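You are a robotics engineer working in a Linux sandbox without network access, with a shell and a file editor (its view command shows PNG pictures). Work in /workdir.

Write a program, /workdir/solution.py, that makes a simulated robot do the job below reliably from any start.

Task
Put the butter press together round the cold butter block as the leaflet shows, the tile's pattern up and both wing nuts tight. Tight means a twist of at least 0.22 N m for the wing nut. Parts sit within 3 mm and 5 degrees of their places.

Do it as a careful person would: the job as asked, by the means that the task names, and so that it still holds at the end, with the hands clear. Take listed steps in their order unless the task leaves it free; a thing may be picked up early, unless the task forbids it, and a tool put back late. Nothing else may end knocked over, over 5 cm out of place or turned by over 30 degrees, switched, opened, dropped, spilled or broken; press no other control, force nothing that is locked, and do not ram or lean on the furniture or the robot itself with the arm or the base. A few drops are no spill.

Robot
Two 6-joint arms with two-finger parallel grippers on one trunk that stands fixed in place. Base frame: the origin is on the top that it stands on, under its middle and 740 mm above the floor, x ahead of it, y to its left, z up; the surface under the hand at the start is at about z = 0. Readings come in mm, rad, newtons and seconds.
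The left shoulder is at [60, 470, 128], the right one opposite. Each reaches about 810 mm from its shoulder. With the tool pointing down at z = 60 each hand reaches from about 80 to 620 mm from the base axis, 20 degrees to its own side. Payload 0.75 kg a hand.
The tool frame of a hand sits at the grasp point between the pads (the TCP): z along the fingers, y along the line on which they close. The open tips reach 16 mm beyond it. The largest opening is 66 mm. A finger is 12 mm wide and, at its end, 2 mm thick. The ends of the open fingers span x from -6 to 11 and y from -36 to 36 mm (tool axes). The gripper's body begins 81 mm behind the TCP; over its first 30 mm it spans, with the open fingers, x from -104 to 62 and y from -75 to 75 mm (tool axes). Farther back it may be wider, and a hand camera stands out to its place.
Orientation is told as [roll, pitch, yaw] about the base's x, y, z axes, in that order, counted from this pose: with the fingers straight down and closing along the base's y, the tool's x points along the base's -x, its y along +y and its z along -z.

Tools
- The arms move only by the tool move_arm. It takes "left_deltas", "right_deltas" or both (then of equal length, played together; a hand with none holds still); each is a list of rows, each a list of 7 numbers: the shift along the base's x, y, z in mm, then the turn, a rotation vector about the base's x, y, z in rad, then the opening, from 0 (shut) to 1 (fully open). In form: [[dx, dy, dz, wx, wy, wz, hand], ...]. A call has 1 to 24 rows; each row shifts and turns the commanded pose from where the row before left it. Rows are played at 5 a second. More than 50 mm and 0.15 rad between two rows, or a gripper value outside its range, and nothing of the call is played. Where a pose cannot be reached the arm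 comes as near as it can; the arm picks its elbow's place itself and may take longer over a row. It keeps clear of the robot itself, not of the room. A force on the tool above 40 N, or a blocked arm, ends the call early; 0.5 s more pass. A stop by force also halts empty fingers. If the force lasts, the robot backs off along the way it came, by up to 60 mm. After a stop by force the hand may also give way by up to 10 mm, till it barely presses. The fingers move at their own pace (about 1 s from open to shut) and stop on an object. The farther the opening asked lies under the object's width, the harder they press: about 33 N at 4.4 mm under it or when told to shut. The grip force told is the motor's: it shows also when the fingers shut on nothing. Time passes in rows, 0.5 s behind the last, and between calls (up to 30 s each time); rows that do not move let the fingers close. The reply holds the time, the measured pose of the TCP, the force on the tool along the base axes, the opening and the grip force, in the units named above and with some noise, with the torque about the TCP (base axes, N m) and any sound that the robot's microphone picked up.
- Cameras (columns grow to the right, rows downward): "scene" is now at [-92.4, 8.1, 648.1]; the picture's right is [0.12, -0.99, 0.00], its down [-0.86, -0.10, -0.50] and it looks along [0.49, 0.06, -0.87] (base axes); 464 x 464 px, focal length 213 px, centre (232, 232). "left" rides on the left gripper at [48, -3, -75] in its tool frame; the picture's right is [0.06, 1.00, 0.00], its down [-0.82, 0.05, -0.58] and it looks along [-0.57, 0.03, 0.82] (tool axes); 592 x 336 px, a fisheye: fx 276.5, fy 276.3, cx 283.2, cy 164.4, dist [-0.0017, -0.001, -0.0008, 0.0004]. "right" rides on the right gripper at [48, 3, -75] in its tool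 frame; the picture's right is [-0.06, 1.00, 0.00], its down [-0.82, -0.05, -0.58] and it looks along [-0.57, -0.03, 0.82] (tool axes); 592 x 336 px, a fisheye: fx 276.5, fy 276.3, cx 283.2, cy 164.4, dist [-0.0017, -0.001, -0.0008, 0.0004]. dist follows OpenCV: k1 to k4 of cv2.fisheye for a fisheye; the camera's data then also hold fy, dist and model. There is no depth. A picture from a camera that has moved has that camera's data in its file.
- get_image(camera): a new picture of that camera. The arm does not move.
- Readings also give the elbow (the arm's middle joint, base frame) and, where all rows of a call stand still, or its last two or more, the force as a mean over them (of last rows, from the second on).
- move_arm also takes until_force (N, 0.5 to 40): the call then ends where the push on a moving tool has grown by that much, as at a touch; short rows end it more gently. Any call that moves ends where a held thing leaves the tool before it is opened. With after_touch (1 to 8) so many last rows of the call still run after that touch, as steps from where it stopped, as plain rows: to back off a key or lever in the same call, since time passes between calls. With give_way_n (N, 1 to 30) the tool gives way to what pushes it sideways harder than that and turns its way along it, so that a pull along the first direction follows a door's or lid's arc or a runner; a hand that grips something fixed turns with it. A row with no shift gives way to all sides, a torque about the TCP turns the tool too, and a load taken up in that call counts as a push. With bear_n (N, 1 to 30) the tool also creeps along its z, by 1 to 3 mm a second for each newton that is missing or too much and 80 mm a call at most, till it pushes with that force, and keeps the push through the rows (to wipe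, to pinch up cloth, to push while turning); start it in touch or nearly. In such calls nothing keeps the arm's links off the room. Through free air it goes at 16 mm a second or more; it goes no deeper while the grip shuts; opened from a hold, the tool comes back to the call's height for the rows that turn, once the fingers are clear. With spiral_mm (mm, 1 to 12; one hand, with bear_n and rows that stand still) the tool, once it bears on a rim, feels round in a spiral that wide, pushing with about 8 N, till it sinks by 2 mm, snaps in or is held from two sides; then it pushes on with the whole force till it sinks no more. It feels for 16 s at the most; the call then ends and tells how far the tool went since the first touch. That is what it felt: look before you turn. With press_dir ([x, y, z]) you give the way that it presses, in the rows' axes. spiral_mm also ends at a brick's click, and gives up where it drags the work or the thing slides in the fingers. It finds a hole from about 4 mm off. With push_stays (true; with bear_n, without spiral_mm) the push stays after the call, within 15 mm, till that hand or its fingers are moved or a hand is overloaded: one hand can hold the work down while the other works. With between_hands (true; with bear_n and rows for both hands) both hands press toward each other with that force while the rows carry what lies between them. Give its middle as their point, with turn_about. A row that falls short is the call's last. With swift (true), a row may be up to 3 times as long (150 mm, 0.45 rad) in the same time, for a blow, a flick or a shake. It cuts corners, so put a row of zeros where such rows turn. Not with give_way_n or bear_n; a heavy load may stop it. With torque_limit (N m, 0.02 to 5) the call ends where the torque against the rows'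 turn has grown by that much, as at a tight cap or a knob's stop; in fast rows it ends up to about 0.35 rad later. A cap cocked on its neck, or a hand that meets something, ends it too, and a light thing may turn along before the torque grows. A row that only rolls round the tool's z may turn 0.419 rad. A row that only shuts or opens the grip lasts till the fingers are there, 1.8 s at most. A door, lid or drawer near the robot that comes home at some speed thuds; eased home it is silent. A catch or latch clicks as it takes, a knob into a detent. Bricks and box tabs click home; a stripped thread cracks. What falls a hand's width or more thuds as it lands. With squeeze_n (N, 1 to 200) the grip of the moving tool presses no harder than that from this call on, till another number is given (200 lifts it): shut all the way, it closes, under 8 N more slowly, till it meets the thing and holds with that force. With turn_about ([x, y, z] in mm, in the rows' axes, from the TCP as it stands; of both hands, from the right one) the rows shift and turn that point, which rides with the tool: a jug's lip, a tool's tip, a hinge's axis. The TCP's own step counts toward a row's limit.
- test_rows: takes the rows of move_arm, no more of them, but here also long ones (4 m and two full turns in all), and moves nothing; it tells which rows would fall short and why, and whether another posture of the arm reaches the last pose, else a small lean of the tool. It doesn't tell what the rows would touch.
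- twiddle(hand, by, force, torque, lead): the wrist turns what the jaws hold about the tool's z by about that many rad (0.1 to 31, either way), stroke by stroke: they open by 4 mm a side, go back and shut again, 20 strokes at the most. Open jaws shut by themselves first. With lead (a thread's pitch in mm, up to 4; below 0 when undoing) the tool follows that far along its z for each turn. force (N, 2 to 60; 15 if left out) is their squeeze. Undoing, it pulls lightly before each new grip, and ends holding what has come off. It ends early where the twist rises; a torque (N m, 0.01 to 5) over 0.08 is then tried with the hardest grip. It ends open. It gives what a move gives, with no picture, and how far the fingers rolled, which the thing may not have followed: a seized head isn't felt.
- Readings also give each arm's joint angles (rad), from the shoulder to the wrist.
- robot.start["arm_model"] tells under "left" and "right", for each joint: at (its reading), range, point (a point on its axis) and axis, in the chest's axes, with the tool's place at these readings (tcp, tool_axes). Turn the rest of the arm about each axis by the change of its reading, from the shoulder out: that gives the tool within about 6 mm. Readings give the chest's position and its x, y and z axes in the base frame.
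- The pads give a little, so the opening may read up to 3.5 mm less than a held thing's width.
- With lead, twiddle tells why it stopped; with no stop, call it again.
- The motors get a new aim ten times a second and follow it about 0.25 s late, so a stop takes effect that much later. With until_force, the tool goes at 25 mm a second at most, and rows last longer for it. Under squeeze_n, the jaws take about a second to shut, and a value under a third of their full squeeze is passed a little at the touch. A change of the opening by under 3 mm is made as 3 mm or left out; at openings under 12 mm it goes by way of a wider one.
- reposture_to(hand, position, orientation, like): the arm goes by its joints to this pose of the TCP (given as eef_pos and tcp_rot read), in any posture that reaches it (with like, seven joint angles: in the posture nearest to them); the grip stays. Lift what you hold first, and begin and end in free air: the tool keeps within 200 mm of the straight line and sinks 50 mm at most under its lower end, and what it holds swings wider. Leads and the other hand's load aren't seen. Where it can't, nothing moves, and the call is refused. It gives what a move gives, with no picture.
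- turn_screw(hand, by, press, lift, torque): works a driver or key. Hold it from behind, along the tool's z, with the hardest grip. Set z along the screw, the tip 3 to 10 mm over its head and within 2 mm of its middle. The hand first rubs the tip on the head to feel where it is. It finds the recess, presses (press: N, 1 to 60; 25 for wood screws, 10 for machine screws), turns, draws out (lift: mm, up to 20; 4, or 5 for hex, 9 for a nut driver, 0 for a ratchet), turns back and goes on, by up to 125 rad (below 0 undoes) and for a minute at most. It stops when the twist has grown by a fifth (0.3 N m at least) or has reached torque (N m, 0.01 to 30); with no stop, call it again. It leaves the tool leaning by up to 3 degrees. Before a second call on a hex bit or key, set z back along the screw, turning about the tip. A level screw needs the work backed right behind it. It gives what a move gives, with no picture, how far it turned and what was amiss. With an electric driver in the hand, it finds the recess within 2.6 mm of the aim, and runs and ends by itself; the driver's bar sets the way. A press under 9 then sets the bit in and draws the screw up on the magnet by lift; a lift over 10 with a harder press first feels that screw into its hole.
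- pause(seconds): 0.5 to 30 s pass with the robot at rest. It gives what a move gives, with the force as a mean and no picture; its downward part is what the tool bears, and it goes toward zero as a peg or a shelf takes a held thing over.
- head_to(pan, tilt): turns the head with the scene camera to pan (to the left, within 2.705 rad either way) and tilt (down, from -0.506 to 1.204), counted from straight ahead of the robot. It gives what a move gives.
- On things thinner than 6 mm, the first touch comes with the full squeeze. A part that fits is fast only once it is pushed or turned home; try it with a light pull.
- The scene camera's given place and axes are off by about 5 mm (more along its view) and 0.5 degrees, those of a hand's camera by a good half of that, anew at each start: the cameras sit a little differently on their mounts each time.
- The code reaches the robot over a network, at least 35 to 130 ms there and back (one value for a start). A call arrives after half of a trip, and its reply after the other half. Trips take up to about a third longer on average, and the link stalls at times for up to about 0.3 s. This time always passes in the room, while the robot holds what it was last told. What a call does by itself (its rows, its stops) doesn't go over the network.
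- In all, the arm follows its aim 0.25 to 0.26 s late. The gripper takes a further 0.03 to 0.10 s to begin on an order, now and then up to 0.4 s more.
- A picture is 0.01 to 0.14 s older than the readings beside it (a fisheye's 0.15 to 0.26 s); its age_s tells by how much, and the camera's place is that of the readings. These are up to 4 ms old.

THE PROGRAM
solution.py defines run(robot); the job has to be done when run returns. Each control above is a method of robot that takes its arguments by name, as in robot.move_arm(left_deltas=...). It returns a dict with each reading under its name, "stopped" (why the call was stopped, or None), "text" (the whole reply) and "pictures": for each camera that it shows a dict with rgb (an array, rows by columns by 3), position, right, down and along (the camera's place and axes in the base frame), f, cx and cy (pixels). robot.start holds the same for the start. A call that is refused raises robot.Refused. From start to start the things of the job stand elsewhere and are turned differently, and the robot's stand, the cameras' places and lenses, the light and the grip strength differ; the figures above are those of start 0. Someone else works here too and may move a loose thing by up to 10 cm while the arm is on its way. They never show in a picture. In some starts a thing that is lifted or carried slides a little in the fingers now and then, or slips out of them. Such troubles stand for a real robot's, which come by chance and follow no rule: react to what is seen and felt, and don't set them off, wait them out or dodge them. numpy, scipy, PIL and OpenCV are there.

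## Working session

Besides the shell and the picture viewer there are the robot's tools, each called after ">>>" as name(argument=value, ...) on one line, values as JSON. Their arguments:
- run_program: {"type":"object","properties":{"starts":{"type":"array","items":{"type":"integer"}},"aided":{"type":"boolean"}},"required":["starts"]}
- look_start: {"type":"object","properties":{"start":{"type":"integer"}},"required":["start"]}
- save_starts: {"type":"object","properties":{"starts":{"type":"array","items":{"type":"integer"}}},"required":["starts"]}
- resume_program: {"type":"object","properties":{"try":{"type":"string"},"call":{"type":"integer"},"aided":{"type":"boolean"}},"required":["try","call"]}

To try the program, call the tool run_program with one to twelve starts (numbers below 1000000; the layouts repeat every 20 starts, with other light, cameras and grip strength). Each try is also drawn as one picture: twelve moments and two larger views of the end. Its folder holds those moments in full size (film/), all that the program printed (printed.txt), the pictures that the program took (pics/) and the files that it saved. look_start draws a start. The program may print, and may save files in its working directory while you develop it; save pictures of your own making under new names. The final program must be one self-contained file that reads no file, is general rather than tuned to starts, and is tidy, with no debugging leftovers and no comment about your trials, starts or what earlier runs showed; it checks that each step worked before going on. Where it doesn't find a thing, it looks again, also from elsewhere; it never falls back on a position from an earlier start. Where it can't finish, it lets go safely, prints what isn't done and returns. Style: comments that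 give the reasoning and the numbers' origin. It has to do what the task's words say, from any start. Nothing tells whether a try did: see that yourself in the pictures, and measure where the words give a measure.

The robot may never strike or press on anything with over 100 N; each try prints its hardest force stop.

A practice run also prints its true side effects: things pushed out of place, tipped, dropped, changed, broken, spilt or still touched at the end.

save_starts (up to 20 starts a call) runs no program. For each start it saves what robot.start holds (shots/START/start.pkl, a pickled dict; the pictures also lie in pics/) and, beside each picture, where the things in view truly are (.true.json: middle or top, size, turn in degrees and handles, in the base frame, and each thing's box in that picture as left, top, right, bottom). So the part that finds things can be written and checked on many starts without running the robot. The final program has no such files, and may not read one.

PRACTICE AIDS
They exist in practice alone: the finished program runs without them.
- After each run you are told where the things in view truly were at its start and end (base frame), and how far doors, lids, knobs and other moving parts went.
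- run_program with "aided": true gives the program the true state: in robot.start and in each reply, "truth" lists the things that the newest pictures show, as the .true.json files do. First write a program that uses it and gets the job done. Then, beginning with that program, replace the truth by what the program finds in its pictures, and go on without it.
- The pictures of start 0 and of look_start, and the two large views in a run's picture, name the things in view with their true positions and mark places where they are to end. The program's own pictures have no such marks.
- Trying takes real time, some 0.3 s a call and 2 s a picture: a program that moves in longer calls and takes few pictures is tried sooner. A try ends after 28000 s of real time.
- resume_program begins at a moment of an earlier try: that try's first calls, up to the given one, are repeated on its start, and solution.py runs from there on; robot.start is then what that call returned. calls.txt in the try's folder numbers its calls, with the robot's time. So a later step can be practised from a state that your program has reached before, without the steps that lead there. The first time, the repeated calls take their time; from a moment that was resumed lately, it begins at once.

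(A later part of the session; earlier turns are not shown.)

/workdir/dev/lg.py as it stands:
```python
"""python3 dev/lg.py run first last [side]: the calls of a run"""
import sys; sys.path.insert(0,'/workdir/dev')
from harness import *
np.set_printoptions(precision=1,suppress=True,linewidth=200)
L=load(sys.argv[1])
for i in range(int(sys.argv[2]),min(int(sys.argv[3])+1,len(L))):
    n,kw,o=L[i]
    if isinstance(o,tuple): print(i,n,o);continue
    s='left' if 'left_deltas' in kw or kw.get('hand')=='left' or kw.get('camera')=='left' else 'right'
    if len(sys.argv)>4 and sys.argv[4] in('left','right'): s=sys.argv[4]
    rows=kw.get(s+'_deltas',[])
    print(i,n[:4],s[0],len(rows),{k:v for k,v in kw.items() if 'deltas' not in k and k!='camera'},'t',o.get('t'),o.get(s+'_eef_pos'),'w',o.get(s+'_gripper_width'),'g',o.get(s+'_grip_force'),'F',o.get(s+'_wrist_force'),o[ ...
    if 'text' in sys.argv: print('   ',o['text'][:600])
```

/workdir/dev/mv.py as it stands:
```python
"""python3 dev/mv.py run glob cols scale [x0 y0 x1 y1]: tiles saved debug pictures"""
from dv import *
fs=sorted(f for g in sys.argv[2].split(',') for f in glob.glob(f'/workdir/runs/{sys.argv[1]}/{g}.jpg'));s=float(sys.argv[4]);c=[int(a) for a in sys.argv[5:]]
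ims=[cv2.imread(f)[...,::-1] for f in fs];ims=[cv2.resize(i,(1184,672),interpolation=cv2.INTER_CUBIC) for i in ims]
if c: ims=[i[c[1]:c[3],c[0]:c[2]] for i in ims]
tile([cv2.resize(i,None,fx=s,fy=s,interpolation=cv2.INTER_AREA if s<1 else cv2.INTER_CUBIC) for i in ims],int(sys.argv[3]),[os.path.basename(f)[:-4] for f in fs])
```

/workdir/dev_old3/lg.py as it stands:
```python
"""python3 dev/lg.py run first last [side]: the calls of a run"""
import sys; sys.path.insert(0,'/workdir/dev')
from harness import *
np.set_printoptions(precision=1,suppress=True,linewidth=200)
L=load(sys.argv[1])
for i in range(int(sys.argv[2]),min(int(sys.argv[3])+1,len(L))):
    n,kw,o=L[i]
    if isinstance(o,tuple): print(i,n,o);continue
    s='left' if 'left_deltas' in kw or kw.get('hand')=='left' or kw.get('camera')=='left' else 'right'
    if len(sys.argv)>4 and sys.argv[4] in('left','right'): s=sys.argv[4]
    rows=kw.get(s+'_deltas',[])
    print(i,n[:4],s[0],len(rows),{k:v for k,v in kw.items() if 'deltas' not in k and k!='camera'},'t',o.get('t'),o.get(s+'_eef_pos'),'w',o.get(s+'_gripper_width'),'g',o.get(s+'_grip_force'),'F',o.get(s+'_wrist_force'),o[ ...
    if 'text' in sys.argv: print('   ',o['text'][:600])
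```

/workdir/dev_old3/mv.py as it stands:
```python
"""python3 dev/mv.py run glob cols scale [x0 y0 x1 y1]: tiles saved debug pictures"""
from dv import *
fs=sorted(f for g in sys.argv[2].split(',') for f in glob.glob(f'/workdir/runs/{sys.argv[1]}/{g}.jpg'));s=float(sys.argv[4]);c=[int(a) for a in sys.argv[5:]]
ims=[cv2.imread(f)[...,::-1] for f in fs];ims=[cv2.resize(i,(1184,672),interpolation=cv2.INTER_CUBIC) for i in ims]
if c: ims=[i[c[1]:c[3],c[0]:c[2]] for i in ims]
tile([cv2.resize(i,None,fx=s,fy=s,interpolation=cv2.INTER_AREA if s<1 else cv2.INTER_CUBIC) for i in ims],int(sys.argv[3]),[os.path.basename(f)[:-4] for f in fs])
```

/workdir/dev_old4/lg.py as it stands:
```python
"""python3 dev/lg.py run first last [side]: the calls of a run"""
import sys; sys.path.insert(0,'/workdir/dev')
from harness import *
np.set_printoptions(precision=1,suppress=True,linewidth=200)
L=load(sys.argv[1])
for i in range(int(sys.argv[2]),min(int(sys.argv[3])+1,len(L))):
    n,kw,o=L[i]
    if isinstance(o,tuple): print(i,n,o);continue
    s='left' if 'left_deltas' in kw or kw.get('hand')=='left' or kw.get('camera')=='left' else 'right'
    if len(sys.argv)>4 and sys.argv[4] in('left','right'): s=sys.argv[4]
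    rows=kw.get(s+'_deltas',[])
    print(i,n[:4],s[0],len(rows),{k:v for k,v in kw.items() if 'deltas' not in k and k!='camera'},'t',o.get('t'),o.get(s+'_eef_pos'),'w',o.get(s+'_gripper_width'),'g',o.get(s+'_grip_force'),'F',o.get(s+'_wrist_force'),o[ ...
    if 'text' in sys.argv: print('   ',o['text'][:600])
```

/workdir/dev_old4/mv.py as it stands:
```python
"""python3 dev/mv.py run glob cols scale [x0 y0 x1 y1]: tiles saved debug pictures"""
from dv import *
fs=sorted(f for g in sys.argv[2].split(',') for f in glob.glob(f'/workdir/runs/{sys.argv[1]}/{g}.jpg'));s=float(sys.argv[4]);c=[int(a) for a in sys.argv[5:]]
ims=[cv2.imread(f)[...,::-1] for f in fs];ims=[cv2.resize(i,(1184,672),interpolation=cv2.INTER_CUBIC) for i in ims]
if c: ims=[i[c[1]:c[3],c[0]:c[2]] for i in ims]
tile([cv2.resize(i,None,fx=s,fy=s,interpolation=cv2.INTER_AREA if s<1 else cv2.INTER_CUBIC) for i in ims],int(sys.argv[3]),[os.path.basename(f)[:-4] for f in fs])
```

```bash
cd /workdir/dev; python3 lg.py 039_start69 408 420 left | cut -c1-170; python3 mv.py 039_start69 'm_04[01]*' 2 0.6
```

```text
408 get_ l 0 {} t None None w None g None F None  
409 move l 7 {} t 793.1 [265.6, 64.3, 145.1] w 12.6 g 33.4 F [-0.2, -2.1, 1.7]  
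410 move l 7 {} t 795.1 [267.9, 62.4, 146.6] w 12.6 g 33.3 F [-0.2, -0.1, 2.3]  
411 move l 7 {} t 797.0 [267.5, 63.0, 145.6] w 12.6 g 33.0 F [-1.0, -1.9, 1.6]  
412 move l 7 {} t 799.0 [267.5, 63.5, 105.6] w 12.6 g 32.6 F [0.2, -1.8, 1.5]  
413 move l 5 {} t 800.5 [269.5, 60.0, 88.1] w 12.6 g 33.3 F [0.8, -0.9, 0.8]  
414 move l 4 {'bear_n': 2.0, 'press_dir': [0, 0, -1]} t 801.9 [269.6, 60.4, 83.7] w 12.6 g 32.7 F [-0.7, 1.6, 7.7]  
415 move l 6 {'bear_n': 2.0, 'press_dir': [0, 0, -1]} t 803.6 [267.2, 60.9, 82.9] w 12.6 g 33.4 F [1.7, -4.3, 1.5]  
416 move l 6 {'bear_n': 2.0, 'press_dir': [0, 0, -1]} t 805.4 [266.7, 61.7, 78.8] w 12.6 g 33.4 F [3.1, -4.1, 3.6]  
417 move l 6 {'bear_n': 2.0, 'press_dir': [0, 0, -1]} t 807.1 [269.9, 62.4, 75.2] w 12.6 g 33.5 F [-0.4, 2.4, 2.5]  
418 move l 5 {} t 808.7 [274.2, 60.4, 74.2] w 12.6 g 32.8 F [-2.2, 5.1, 2.8]  
419 get_ l 0 {} t None None w None g None F None  
420 move l 5 {} t 811.0 [325.7, 107.2, 106.5] w 17.6 g 0.0 F [2.2, -4.4, -0.3] stopped in row 5 (left hand): the force on the tool passed its limit at 382 N (the readings
```

View /workdir/v/a.png

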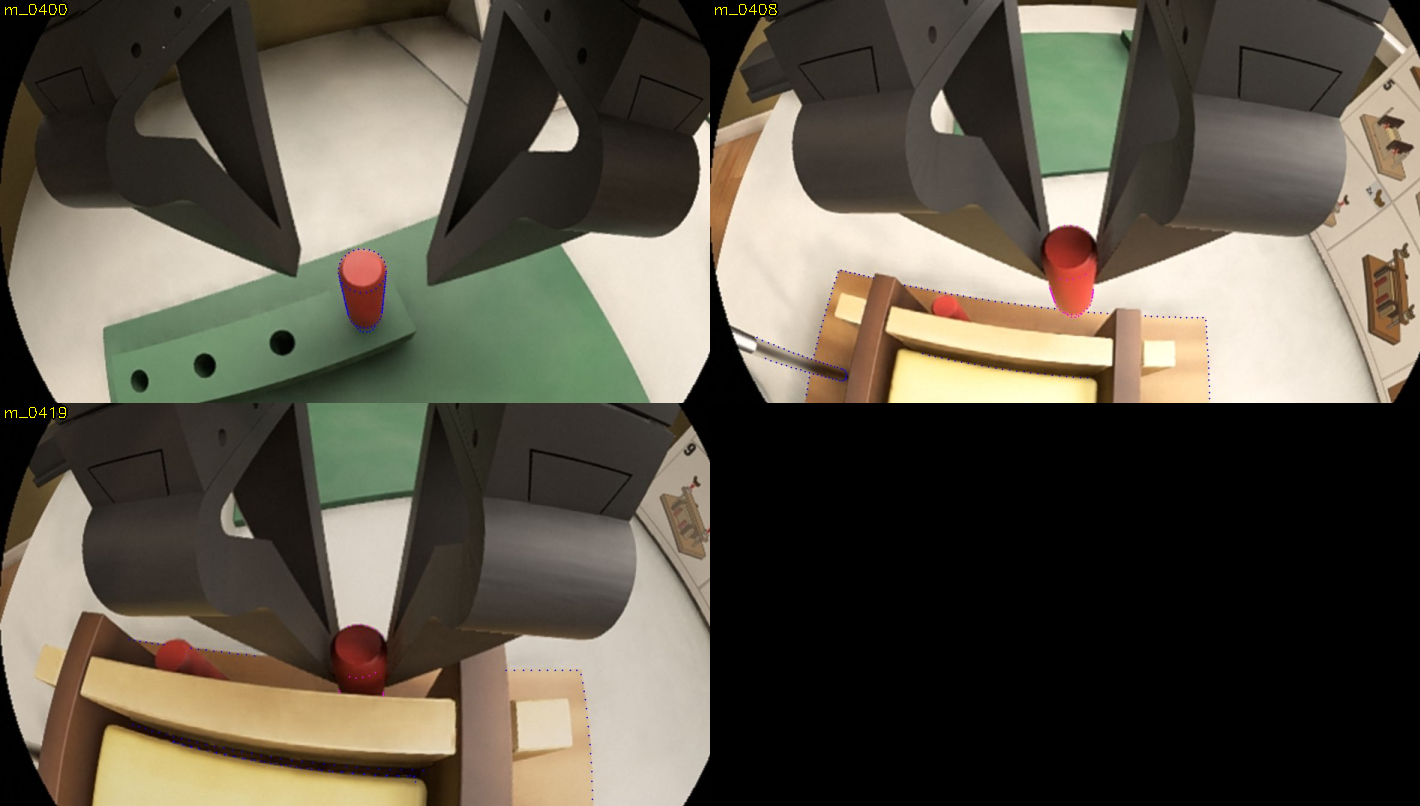

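```bash
cd /workdir; for s in 66 70 67; do echo "#### $s"; awk '/^== screw/{p=1} p' runs/039_start$s/out.txt | grep -v '^  !' | tr -s ' ' | cut -c1-420 | awk '/^ nut/{printf " |%s\n",$0;next} /^ stroke/{printf "%s",$0;next} {print}' | cut -c1-330; done | head -120
```

```text
#### 66
== screw 0.4 call 782 t 1539.4
 | nut 0.75 [-8.1 0.3 0.1 -1.5] 6.54 T[8,2,-3|z138 y-109 t0]
 stroke 1.42 1.42 16.8 [1.8 7.2 0.3] 0.12 False [0. 0. 0.] | nut 0.63 [20.8 -0.3 -0.5 1.4] 7.67 T[8,2,-2|z138 y170 t0]
 stroke 3.16 3.15 16.8 [ 1.5 -2.2 3.7] 0.12 False [0.14 0.16 0. ] | nut 0.65 [-18.5 0.2 0. -0.5] 6.51 T[7,2,-2|z137 y-10 t0]
 stroke 3.14 3.14 16.8 [ 0.3 -2.1 3.7] 0.09 False [0.23 0.17 0. ] | nut 0.62 [28.8 0.1 0.3 0.5] 6.39 T[7,2,-1|z136 y171 t0]
 stroke 3.17 3.16 16.8 [ 0.2 -0.9 5. ] 0.1 False [0.16 0.06 0. ] | nut 0.66 [-16.3 0.2 0.1 0.4] 6.15 T[7,2,-1|z136 y-10 t0]
 stroke 3.14 3.13 16.8 [0.9 3.1 7.5] 0.1 False [0.23 0.08 0. ] | nut 0.65 [31.3 0.3 -0.1 -0.3] 5.27 T[7,2,-1|z135 y172 t0]
 stroke 3.19 3.17 16.8 [0.9 3.5 7.9] 0.11 False [0.13 0.15 0. ] | nut 0.63 [-8.4 0.2 -0.2 -0.4] 4.19 T[7,2,-1|z134 y-10 t0]
 stroke 3.15 3.13 16.8 [1.3 1.9 4.3] 0.1 False [0.2 0.06 0. ] | nut 0.64 [-1.7 -0.2 -0. 0.2] 3.76 T[7,2,-2|z134 y171 t0]
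 stroke 3.16 3.14 16.8 [ 0.1 -1.4 2.4] 0.14 False [0.3 0.04 0. ] | nut 0.66 [14.3 -0.4 -0. 0.6] 3.7 T[7,2,-1|z133 y-9 t0]
 stroke 3.17 3.16 16.8 [ 0.9 -1.3 4. ] 0.12 False [0.15 0.06 0. ] | nut 0.64 [11.6 0.2 0. 0.1] 3.15 T[8,2,-1|z133 y170 t0]
 stroke 3.16 3.15 16.8 [1.4 3.2 6.7] 0.11 False [0.08 0.06 0. ] | nut 0.67 [-15.8 0.3 0. -0.8] 1.71 T[7,2,-2|z132 y-10 t0]
 stroke 3.14 3.13 16.8 [ 0.1 -1.8 2.7] 0.1 False [0.19 0.05 0. ] | nut 0.62 [26.4 0.4 -0.2 1.3] 2.38 T[8,2,-0|z131 y171 t0]
 stroke 3.18 3.17 16.8 [0.5 0.5 4.5] 0.11 False [0.03 0.14 0. ] | nut 0.63 [-2. 0. -0.1 -0.8] 0.98 T[8,2,-1|z131 y-10 t0]
 stroke 2.93 2.92 16.8 [0.7 3.4 7.7] 0.08 False [0.04 0.11 0. ] | nut 0.67 [12.9 -0.9 0.1 1.2] 1.59 T[7,2,0|z130 y-177 t0]
== screw -4.0 call 870 t 1716.3
 | nut 0.72 [-19.9 -1.7 2.1 1.8] 6.91 T[8,2,-3|z138 y-108 t0]
 stroke 0.81 0.8 16.8 [7. 9.5 2.6] 0.13 False [0. 0. 0.] | nut 0.64 [-0.8 0.2 -0.4 2.8] 9.52 T[8,2,-1|z138 y-154 t0]
 stroke 3.16 3.13 16.8 [4.9 5.5 7.4] 0.13 False [-0.15 0.11 0. ] | nut 0.63 [ 5.9 0.5 0.2 -0.6] 8.27 T[8,1,-1|z137 y27 t0]
 stroke 3.17 3.15 16.8 [3.2 3.2 4.8] 0.09 False [0.02 0.26 0. ] | nut 0.62 [1.2 0.6 0.2 1. ] 8.67 T[8,2,-1|z137 y-154 t0]
 stroke 3.17 3.14 16.8 [6.1 6.7 6.3] 0.13 False [-0.15 0.08 0. ] | nut 0.65 [17.9 0.1 0.1 -0.7] 7.36 T[8,2,-1|z136 y26 t0]
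 stroke 3.18 3.17 16.8 [3.2 5.1 5.8] 0.09 False [-0.12 0.13 0. ] | nut 0.67 [-24. 0.1 0.2 0.1] 6.78 T[8,2,-0|z135 y-155 t0]
 stroke 3.14 3.12 16.8 [4.4 6.5 7.3] 0.1 False [-0.1 0.05 0. ] | nut 0.65 [11.2 0.1 0.3 -0.2] 6.0 T[8,2,-1|z135 y26 t0]
 stroke 3.17 3.15 16.8 [1.8 1.3 6.9] 0.12 False [-0.13 0.15 0. ] | nut 0.6 [-8.2 0.4 -0. 0.6] 5.95 T[9,2,-0|z134 y-155 t0]
 stroke 3.15 3.13 16.8 [2.1 3.4 7.5] 0.15 False [-0.28 0.09 0. ] | nut 0.63 [-2.2 0.8 -0.2 -0.7] 4.62 T[8,1,-1|z133 y26 t0]
 stroke 3.16 3.13 16.8 [1.8 2.3 6.2] 0.13 False [0.03 0.16 0. ] | nut 0.63 [ 9.9 0.2 -0.4 0.2] 4.15 T[8,1,-1|z133 y-154 t0]
 stroke 3.18 3.15 16.8 [4.3 6.7 7.1] 0.08 False [-0.12 0.25 0. ] | nut 0.63 [-17.8 0.3 -0.1 -0.1] 3.38 T[8,1,-1|z132 y25 t0]
 stroke 3.15 3.13 16.8 [ 1.4 -1.9 3. ] 0.11 False [-0. 0.25 0. ] | nut 0.61 [10.4 0.3 0.4 0.1] 2.85 T[8,2,-1|z132 y-154 t0]
 stroke 3.17 3.15 16.8 [2.3 2.5 7.6] 0.13 False [-0.05 0.08 0. ] | nut 0.62 [-1.7 0.5 0.3 -0.4] 1.82 T[8,1,-1|z131 y26 t0]
 stroke 3.16 3.14 16.8 [3.1 4.2 5.3] 0.12 False [0.08 0.27 0. ] | nut 0.63 [5.6 0.3 0.2 0.3] 1.44 T[8,2,-1|z130 y-154 t0]
 stroke 3.17 2.31 15.8 [ 0.2 -0.1 1. ] -0.1 True [0. 0.16 0. ] 0.03:0.10/15.8 0.08:0.12/15.8 0.13:0.35/15.8 0.17:0.34/16.1 0.22:0.43/16.3 0.27:0.31/16.3 0.33:0.32/16.6 0.37:0.46/16.8 0.42:0.88/17.0
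 | nut 0.76 [269.5 -0.1 0. -1.1] -0.13 T[8,2,-2|z130 y89 t0]
== screw -4.0 call 973 t 1918.1
 | nut 0.7 [-6.9 -1.4 0.8 -2.1] -0.52 T[8,2,-2|z130 y-177 t0]
 stroke 3.19 1.92 15.8 [ 1. 0.4 -0.9] -0.14 True [0. 0. 0.] 0.02:0.37/15.8 0.08:0.09/15.8 0.12:0.34/15.8 0.18:0.13/16.1 0.22:0.56/16.1 0.27:0.42/16.6 0.30:1.15/16.8
 | nut 0.69 [292.6 1. -0.6 1. ] 0.07 T[7,2,-1|z130 y90 t0]
== screw -4.0 call 995 t 1958.9
 | nut 0.74 [-4.3 2.9 -1.8 -2.8] -2.9 T[8,2,-4|z130 y89 t0]
 stroke 1.12 0.47 15.8 [-0.5 1.6 2.8] -0.11 True [0. 0. 0.] 0.02:0.33/15.8 0.07:0.51/16.1 0.11:0.77/16.6
 | nut 0.68 [468.8 1.3 -0.1 3.5] 0.5 T[7,1,-0|z130 y89 t0]
TRUE tile(0,0,32,t0) bloc(-1,-2,59,t0) boar(0,34,54,t0) boar(56,-1,58,t0) coll(100,-1,111,t0) boar(-1,-35,54,t0) boar(-56,-0,58,t0) coll(-101,1,111,t0) peg(27,47,43,t0) peg(-28,47,43,t0) peg(27,-48,43,t0) peg(-28,-48,43,t0) bar(-1,1,90,t0) nut(100,-1,130,t0) nut(-100,-0,130,t0) coll(-97,-1,151,t11) bar(2,-0,145,t3) peg(-27,-49,1
done
#### 70
== screw 0.4 call 720 t 1440.3
 | nut 0.78 [ 7.8 -0.7 -1.1 1.5] 7.06 T[2,2,0|z138 y-105 t0]
 stroke 2.28 2.27 16.8 [1.5 8.7 0. ] 0.12 False [0. 0. 0.] | nut 0.66 [17.1 0. -0.6 1.3] 7.95 T[2,1,2|z137 y126 t0]
 stroke 3.16 3.15 16.8 [-0.2 0.5 8. ] 0.11 False [0.2 0.15 0. ] | nut 0.64 [14.3 -0.3 0.1 -0. ] 7.27 T[2,1,1|z137 y-54 t0]
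 stroke 3.17 3.16 16.8 [-0.2 3. 5.4] 0.07 False [0.16 0.24 0. ] | nut 0.65 [ 3. -0.5 -0.2 -0.3] 6.31 T[1,2,1|z136 y125 t0]
 stroke 3.15 3.15 16.8 [-0.3 -1. 4.8] 0.1 False [0.36 0.13 0. ] | nut 0.66 [ 7.8 -0.2 -0.1 0.2] 5.9 T[1,2,1|z136 y-55 t0]
 stroke 3.15 3.14 16.8 [-0.1 0.4 5.3] 0.09 False [0.27 0.16 0. ] | nut 0.67 [-1.2 -0.1 0.2 -0. ] 5.23 T[2,1,1|z135 y125 t0]
 stroke 3.15 3.15 16.8 [ 0.3 -2.5 5.2] 0.11 False [0.21 0.08 0. ] | nut 0.67 [ 1.9 -0. 0.1 0.3] 4.9 T[1,2,2|z134 y-55 t0]
 stroke 3.15 3.14 16.8 [0.3 5.1 7.4] 0.06 False [0.24 0.12 0. ] | nut 0.63 [14.6 0.3 0.3 0.9] 5.14 T[2,1,2|z134 y125 t0]
 stroke 3.16 3.15 16.8 [-0.5 -2. 0.2] 0.09 False [0.08 0.16 0. ] | nut 0.69 [ 0.6 0.3 0.3 -0.7] 3.86 T[1,2,2|z133 y-55 t0]
 stroke 3.15 3.14 16.8 [-0.9 -6.2 2.3] 0.06 False [0.23 0.13 0. ] | nut 0.67 [-5. -0.3 -0.1 -0.7] 2.49 T[1,2,2|z132 y125 t0]
 stroke 3.15 3.14 16.8 [-0.4 -1.7 5. ] 0.09 False [0.35 0.06 0. ] | nut 0.68 [ 9. -0.5 -0.1 0.7] 2.57 T[1,1,2|z132 y-55 t0]
 stroke 3.16 3.15 16.8 [ 0.5 -0.2 4.1] 0.11 False [0.19 0.2 0. ] | nut 0.66 [ 0. 0.1 -0. 0.1] 2.07 T[1,1,2|z131 y125 t0]
 stroke 3.16 3.15 16.8 [1. 5.1 8. ] 0.08 False [0.19 0.23 0. ] | nut 0.63 [12.5 -0.4 -0.4 0.5] 1.95 T[2,1,2|z131 y-55 t0]
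 stroke 3.16 3.16 16.8 [-1. -1.4 0.5] 0.11 False [-0.02 0.28 0. ] | nut 0.68 [ 1.9 -0.3 -0.4 -0. ] 1.3 T[2,1,2|z130 y125 t0]
 stroke 3.15 3.14 16.8 [0.6 2.4 5.3] 0.07 False [0.18 0.26 0. ] | nut 0.63 [ 9.6 -0.3 -0.4 0.3] 0.93 T[2,1,3|z129 y-55 t0]
 stroke 2.65 2.63 16.8 [1. 1.9 3.3] 0.09 False [-0.01 0.26 0. ] | nut 0.62 [ 3.6 -1.1 0.1 -0.4] 0.01 T[1,2,2|z129 y155 t0]
== screw -4.0 call 821 t 1640.3
 | nut 0.76 [ 7.4 -0.9 1.7 2.5] 8.1 T[2,1,-2|z138 y-103 t0]
 stroke 1.29 1.29 16.8 [ 7.8 11.6 2.2] 0.08 False [0. 0. 0.] | nut 0.61 [ 0.5 -0.9 0.1 1.7] 9.58 T[1,1,-0|z138 y-177 t0]
 stroke 3.14 3.12 16.8 [4.7 4.9 4.5] 0.13 False [ 0.35 -0.01 0. ] | nut 0.69 [-12.2 -0.1 0.1 -0.1] 8.83 T[1,1,-0|z137 y3 t0]
 stroke 3.15 3.13 16.8 [4.5 5. 7.5] 0.1 False [0.29 0.03 0. ] | nut 0.62 [-5.8 0. -0.1 0.1] 8.27 T[1,0,0|z136 y-176 t0]
 stroke 3.16 3.13 16.8 [5.6 8. 6.5] 0.09 False [0.28 0.08 0. ] | nut 0.64 [-10.9 -0.3 0.1 0.1] 7.74 T[1,0,-0|z136 y4 t0]
 stroke 3.16 3.14 16.8 [2.8 2.3 6.1] 0.07 False [0.17 0.11 0. ] | nut 0.68 [-2.2 0.1 0. 0.1] 7.17 T[1,0,0|z135 y-176 t0]
 stroke 3.16 3.13 16.8 [5.6 7.7 5.6] 0.1 False [0.14 0.1 0. ] | nut 0.67 [-15.5 -0.1 0.2 0.4] 6.9 T[1,0,-0|z135 y4 t0]
 stroke 3.15 3.13 16.8 [4.6 6.1 4.2] 0.07 False [0.1 0.17 0. ] | nut 0.68 [-7.1 -0.2 0.4 -0.2] 6.05 T[1,1,0|z134 y-176 t0]
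 stroke 3.15 3.13 16.8 [5.5 6.3 5.5] 0.1 False [0.2 0.02 0. ] | nut 0.7 [ 4.1 -0.1 0.5 -0.1] 5.34 T[1,1,0|z133 y4 t0]
 stroke 3.17 3.15 16.8 [3.7 6.6 7.5] 0.17 False [0.15 0.2 0. ] | nut 0.72 [0.9 0.1 0.3 0.3] 4.96 T[1,1,0|z133 y-176 t0]
 stroke 3.16 0.67 15.8 [-2.2 -1.6 4. ] -0.17 True [0.13 0.09 0. ] 0.04:0.09/15.8 0.08:0.12/15.8 0.13:0.11/15.8 0.18:0.11/15.8 0.23:0.10/15.8 0.28:0.15/15.8 0.34:0.17/15.8 0.38:0.12/15.8 0.43:0.14/15.8 0.49:0.13/15.8 0.53:0.32/15.8 0.58:0.41/16.0 0.63:0.42/16.4 0.68:0.34/16.4 0.73:0.35/16.6 0.77:0.70/17.0
 | nut 0.62 [-89.2 0.8 -0.6 0.4] 5.27 T[2,1,0|z133 y140 t0]
== screw -4.0 call 906 t 1789.4
 | nut 0.66 [ 4.1 0.8 -2.2 0.2] 0.25 T[0,2,4|z129 y155 t0]
 stroke 0.53 0.45 15.6 [-1.4 -2.8 0. ] -0.08 True [0. 0. 0.] 0.03:0.50/15.8 0.06:0.67/16.2 0.11:0.80/16.6
 | nut 0.61 [441. -0.9 0.8 -0.6] -0.44 T[1,3,3|z129 y155 t0]
== screw -4.0 call 929 t 1829.2
 | nut 0.63 [-15.6 0.1 0. -1.5] 3.75 T[2,1,1|z133 y140 t0]
 stroke 2.38 0.48 15.8 [-1.3 -4.2 3.1] -0.07 True [0. 0. 0.] 0.03:0.39/15.8 0.08:0.37/16.0 0.12:0.56/16.4 0.18:0.08/16.0 0.23:0.38/16.0 0.28:0.25/16.2 0.32:0.52/16.4 0.37:0.61/16.6 0.42:0.65/17.2 0.47:0.63/17.4 0.52:0.65/17.8 0.56:0.81/17.6
 | nut 0.66 [159.2 2.6 -2.4 -1.4] 2.29 T[2,1,0|z132 y121 t0]
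TRUE tile(1,0,32,t0) bloc(-2,-1,59,t0) boar(0,34,54,t0) boar(56,0,58,t0) coll(-98,1,114,t1) boar(-0,-34,54,t0) boar(-56,1,58,t0) coll(100,-0,110,t1) peg(29,48,43,t0) peg(-27,48,43,t0) peg(28,-47,43,t0) peg(-28,-47,43,t0) bar(1,1,91,t1) nut(-99,0,132,t0) nut(100,-0,129,t0) coll(-96,-4,145,t11) bar(0,0,141,t3) peg(-25,-51,126,t8) 
done
#### 67
== screw 0.4 call 741 t 1518.6
 | nut 0.72 [-4.2 -1.9 -1.2 -0. ] 5.77 T[3,4,-2|z138 y-105 t0]
 stroke 2.25 2.24 16.9 [ 0.1 -6.1 -3.6] 0.11 False [0. 0. 0.] | nut 0.67 [39.2 1.2 -3.2 1.1] 6.38 T[3,3,-1|z137 y128 t0]
 stroke 3.2 3.19 16.9 [ -0.9 -12.3 -3.4] 0.08 False [0.77 1.14 0. ] | nut 0.75 [17. 0.2 -0. -0.3] 5.43 T[3,3,-2|z137 y-53 t0]
 stroke 3.17 3.15 16.9 [ -2.4 -13.5 -3.2] 0.09 False [0.81 1.06 0. ] | nut 0.68 [18.3 0.5 -0.1 0.7] 5.52 T[3,3,-1|z136 y127 t0]
 stroke 3.18 3.17 16.9 [-1.8 -9.8 -2.6] 0.11 False [0.72 1.23 0. ] | nut 0.64 [32.4 -0.3 -0.1 0.3] 5.19 T[3,3,-1|z136 y-53 t0]
 stroke 3.18 3.16 16.9 [ -2. -13. -1.3] 0.09 False [0.64 1.31 0. ] | nut 0.69 [11.2 -0.1 -0.2 0.1] 4.67 T[3,3,-1|z135 y127 t0]
 stroke 3.17 3.16 16.9 [ -1.9 -11. -3.5] 0.14 False [0.72 1.31 0. ] | nut 0.67 [19.4 -0.3 -0.2 0.8] 4.84 T[3,3,1|z134 y-54 t0]
 stroke 3.17 3.16 16.9 [ -1.8 -10.3 -4.1] 0.09 False [0.58 1.34 0. ] | nut 0.66 [31.2 -0.1 -0.1 -0.2] 4.04 T[3,3,-0|z134 y127 t0]
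 stroke 3.19 3.17 16.9 [-1. -3.9 -0.3] 0.13 False [0.63 1.33 0. ] | nut 0.66 [ 0.8 0.2 0.2 -0.1] 3.27 T[3,3,0|z133 y-54 t0]
 stroke 3.16 3.15 16.9 [-1.1 -7.3 -1.4] 0.12 False [0.74 1.32 0. ] | nut 0.68 [-0.8 0. 0.3 -0.4] 2.27 T[3,3,0|z132 y126 t0]
 stroke 3.15 3.14 16.9 [ -1.5 -10.6 -2.6] 0.09 False [0.64 1.27 0. ] | nut 0.64 [23.1 0. 0.1 0.2] 1.85 T[3,3,-0|z132 y-53 t0]
 stroke 3.18 3.17 16.9 [-1. -8.4 -5.4] 0.13 False [0.67 1.29 0. ] | nut 0.65 [27.1 0.2 0. 0.1] 1.27 T[3,3,0|z131 y127 t0]
 stroke 3.18 3.17 16.9 [-0.7 -4.4 0.1] 0.13 False [0.63 1.35 0. ] | nut 0.67 [28.6 -0.4 -0. 0.5] 1.18 T[3,2,-0|z131 y-53 t0]
 stroke 3.18 3.17 16.9 [-1.5 -5.4 -0.8] 0.12 False [0.53 1.46 0. ] | nut 0.7 [11.1 -0.9 -0.2 -1.2] -0.68 T[3,3,-1|z130 y127 t0]
 stroke -5.41 -2.26 16.9 [ -2.4 -10.3 -2.7] -0.08 False [0.79 1.23 0. ] | nut 0.65 [ 5.1 -0.6 -0.1 -0.8] -1.07 T[3,2,-1|z130 y-104 t0]
== screw -4.0 call 837 t 1717.5
 base right 0.63 [-3.2 10.2 4.9 -0.1 0.5 -4.5]
 | nut 0.71 [ 2.6 -1.5 0.6 2.8] 7.94 T[3,1,-4|z138 y-107 t0]
 stroke 2.81 2.79 16.9 [-4.1 -9.1 -5.6] 0.14 False [0. 0. 0.] | nut 0.63 [19.1 2.6 -0.4 3.2] 10.55 T[2,2,-1|z137 y94 t0]
 stroke 3.18 3.16 16.9 [-4.7 -9.1 -1.7] 0.08 False [0.11 1.03 0. ] | nut 0.68 [31.8 -0.9 0.2 0.2] 10.09 T[2,2,-1|z137 y-85 t0]
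 stroke 3.19 3.18 16.9 [-5.1 -8.3 -4.1] 0.15 False [0.18 1.4 0. ] | nut 0.63 [37.2 1.6 -0.1 0.3] 9.73 T[2,1,-0|z136 y95 t0]
 stroke 3.19 3.18 16.9 [ -6.3 -11.7 -2.8] 0.08 False [0.19 2.03 0. ] | nut 0.7 [27.9 0.3 -0.1 -0.4] 8.69 T[2,2,-1|z135 y-86 t0]
 stroke 3.18 3.17 16.9 [ -7.1 -14.1 -3. ] 0.14 False [0.14 1.91 0. ] | nut 0.64 [11.5 0.8 -0.1 1.5] 9.53 T[2,1,0|z135 y94 t0]
 stroke 3.17 3.15 16.9 [ -6.6 -11.8 -2.2] 0.12 False [0.18 2.24 0. ] | nut 0.62 [31.5 -0.6 0.4 1.1] 9.97 T[2,1,2|z134 y-86 t0]
 stroke 3.19 3.17 16.9 [ -7.6 -13.1 -5. ] 0.08 False [0.32 2.5 0. ] | nut 0.62 [28. 1.4 -0. -0.3] 9.07 T[3,1,1|z134 y94 t0]
 stroke 3.19 3.17 16.9 [-5.4 -9.9 -5.2] 0.09 False [0.31 3.06 0. ] | nut 0.66 [33. -0.2 0.1 -0. ] 8.4 T[3,1,1|z133 y-86 t0]
 stroke 3.19 3.17 16.9 [ -5.8 -12.2 -2.8] 0.11 False [0.33 3.13 0. ] | nut 0.67 [13.6 0.8 -0.2 3.6] 11.37 T[3,-0,5|z132 y93 t0]
Trouble: the fingers did not close on a wing nut.
== screw -4.0 call 908 t 1857.7
 | nut 0.67 [30.1 1.8 -1.4 -7.2] 4.17 T[3,1,2|z132 y93 t0]
 stroke 2.37 2.36 15.3 [-3.8 -7.3 -5.1] 0.15 False [0. 0. 0.] | nut 0.64 [-2336.5 -2.3 3.3 -3.5] 0.24 T[3,2,-2|z132 y3 t0]
 stroke 0.82 0.8 16.9 [ -6.9 -13. 0.5] 0.11 False [0.22 1.62 0. ] | nut 0.59 [-27.4 0.4 -0.3 1.6] 1.66 T[3,2,-0|z132 y-43 t0]
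 stroke 3.13 3.14 16.9 [-3.7 -7.9 -3.6] 0.12 False [0.17 1.81 0. ] | nut 0.62 [41.5 0.1 -0.4 -0.2] 0.84 T[3,2,-0|z131 y139 t0]
 stroke 3.18 3.18 16.9 [ -6.5 -12.1 -3.1] 0.1 False [0.08 1.67 0. ] | nut 0.61 [26.8 -0.1 -0.3 -0.3] -0.06 T[3,2,-1|z131 y-41 t0]
```

```bash
cd /workdir; ls; cp -r dev dev_old5; wc -l dev/p*.py; cat solution.py; cat dev/aid.py
```

```text
dev
dev_old1
dev_old2
dev_old3
dev_old4
mont.py
pics
pm.py
runs
shots
solution.py
start0
v
  226 dev/p1_arm.py
  330 dev/p2_vision.py
  202 dev/p3_parts.py
  192 dev/p4_hand.py
  324 dev/p5_table.py
  496 dev/p6_job.py
    6 dev/pv.py
 1776 total
import sys; sys.path.insert(0,'/workdir/dev')
from aid import *
import pickle
START=int(os.getcwd().split('start')[-1])
def selfcheck(robot):
    job=begin(robot);rng=np.random.default_rng(0);out=[]
    for h in job.hands: h.park()
    h=job.right
    while len(out)<2500:
        if rng.random()<.6: x,y=rng.uniform(60,330),rng.uniform(-560,-200)
        else: x,y=rng.uniform(50,260),rng.uniform(-200,200)
        tool=tips(x,y,rng.choice([10,30,60,110,150,240]),rng.uniform(-np.pi,np.pi),rng.uniform(-1,1)*rng.choice([.3,1]))@turn(x=rng.normal()*.12)
        if not h.reaches(tool) or np.hypot(x-60,y+470)<110: continue
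        up=h.raised(tool,200)
        aims=[h.aim]+h.swing(h.aim,up)[::-1][::5][::-1]+[tool]
        rows=[[*(b[:3,3]-a[:3,3]),*six(b@inv(a))[:3],1.0] for a,b in zip(aims,aims[1:])]
        try: o=robot._r.test_rows(right_deltas=[[float(v) for v in r] for r in rows])
        except robot.Refused as e: o={'text':'REFUSED '+str(e)}
        out.append((tool,len(rows),o.get('text')))
        if len(out)%100==0: pickle.dump(out,open('tests.pkl','wb'))
def main(robot):
    if START==100: return selfcheck(robot)
    DEV.limit=[0.5,0.5,0.7,1.0][START%4]
    job=begin(robot);job.survey();DEV.save('survey',job)
    job.persist(job.slide_base);DEV.save('slid',job)
    try: job.assemble()
    finally: report(job)
    for h in job.hands: h.park()
    print('done')
def run(robot): harness.go(robot,main)
from p6_job import *
import harness,sys,os
NAMES={'pattern tile':'pattern tile','butter':'cold butter block','long board':'long side board','end board':'short end board','peg':'red peg','plunger bar':'plunger bar','collar':'spacer collar','wing nut':'wing nut'}
class T: robot=None;seen={};job=None
def draw(job,picture,shape,place):
    picture.drawn=getattr(picture,'drawn',[])+[picture.outline(shape,place)[1]]
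    im=cv2.resize(picture.rgb.astype(np.uint8),None,fx=2,fy=2,interpolation=cv2.INTER_CUBIC)
    for k,u in enumerate(picture.drawn):
        for a in u: cv2.circle(im,tuple(((a+.5)*2-.5).round().astype(int)),1,[(0,0,255),(255,0,255),(0,255,255)][k%3],-1)
    cv2.imwrite(f'm_{picture.n:04d}.jpg',im[::-1,::-1,::-1],[cv2.IMWRITE_JPEG_QUALITY,80])
def truth(part):
    """the nearest true thing of that kind, as last told"""
    tr=T.robot.truths
    if part is None: return [(t['centre'],t['yaw']) for t in tr if 'base' in t['name']][:1] or ''
    ts=[t for t in tr if t['name']==NAMES[part.kind.name]]
    if not ts: return ''
    t=min(ts,key=lambda t:np.linalg.norm(t['centre']-part.middle));d=part.middle-t['centre']
    return f"T[{d[0]:.0f},{d[1]:.0f},{d[2]:.0f}|z{t['centre'][2]:.0f} y{t['yaw']:.0f} t{t.get('tilt',0):.0f}]"
_snap=Hand.snap
def snap(self):
    p=_snap(self);p.n=self.robot.n;return p
Hand.snap=snap
DEV.draw=staticmethod(draw);DEV.truth=staticmethod(truth);DEV.save=staticmethod(lambda name,job:harness.save(name,job.robot,job,KINDS))
def begin(robot):
    T.robot=robot;T.job=Job(robot);return T.job
def resume(run,name,robot):
    T.robot=robot;job=T.job=harness.restore(run,name,robot,KINDS);job.right.readings.update(robot.start);return job
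def report(job):
    """true poses of the placed parts, counted from the true base"""
    tr=T.robot.truths;b=[t for t in tr if 'base' in t['name']]
    if not b: return
    B=shift(*b[0]['centre'][:2])@turn(z=np.radians(b[0]['yaw']))
    print('TRUE',*[f"{t['name'].split()[-1][:4]}({c[0]:.0f},{c[1]:.0f},{c[2]:.0f},t{t.get('tilt',0):.0f})" for t in tr if t['name'] in NAMES.values() for c in [apply(inv(B),t['centre'])] if abs(c[0])<125 and abs(c[1])<68])
```

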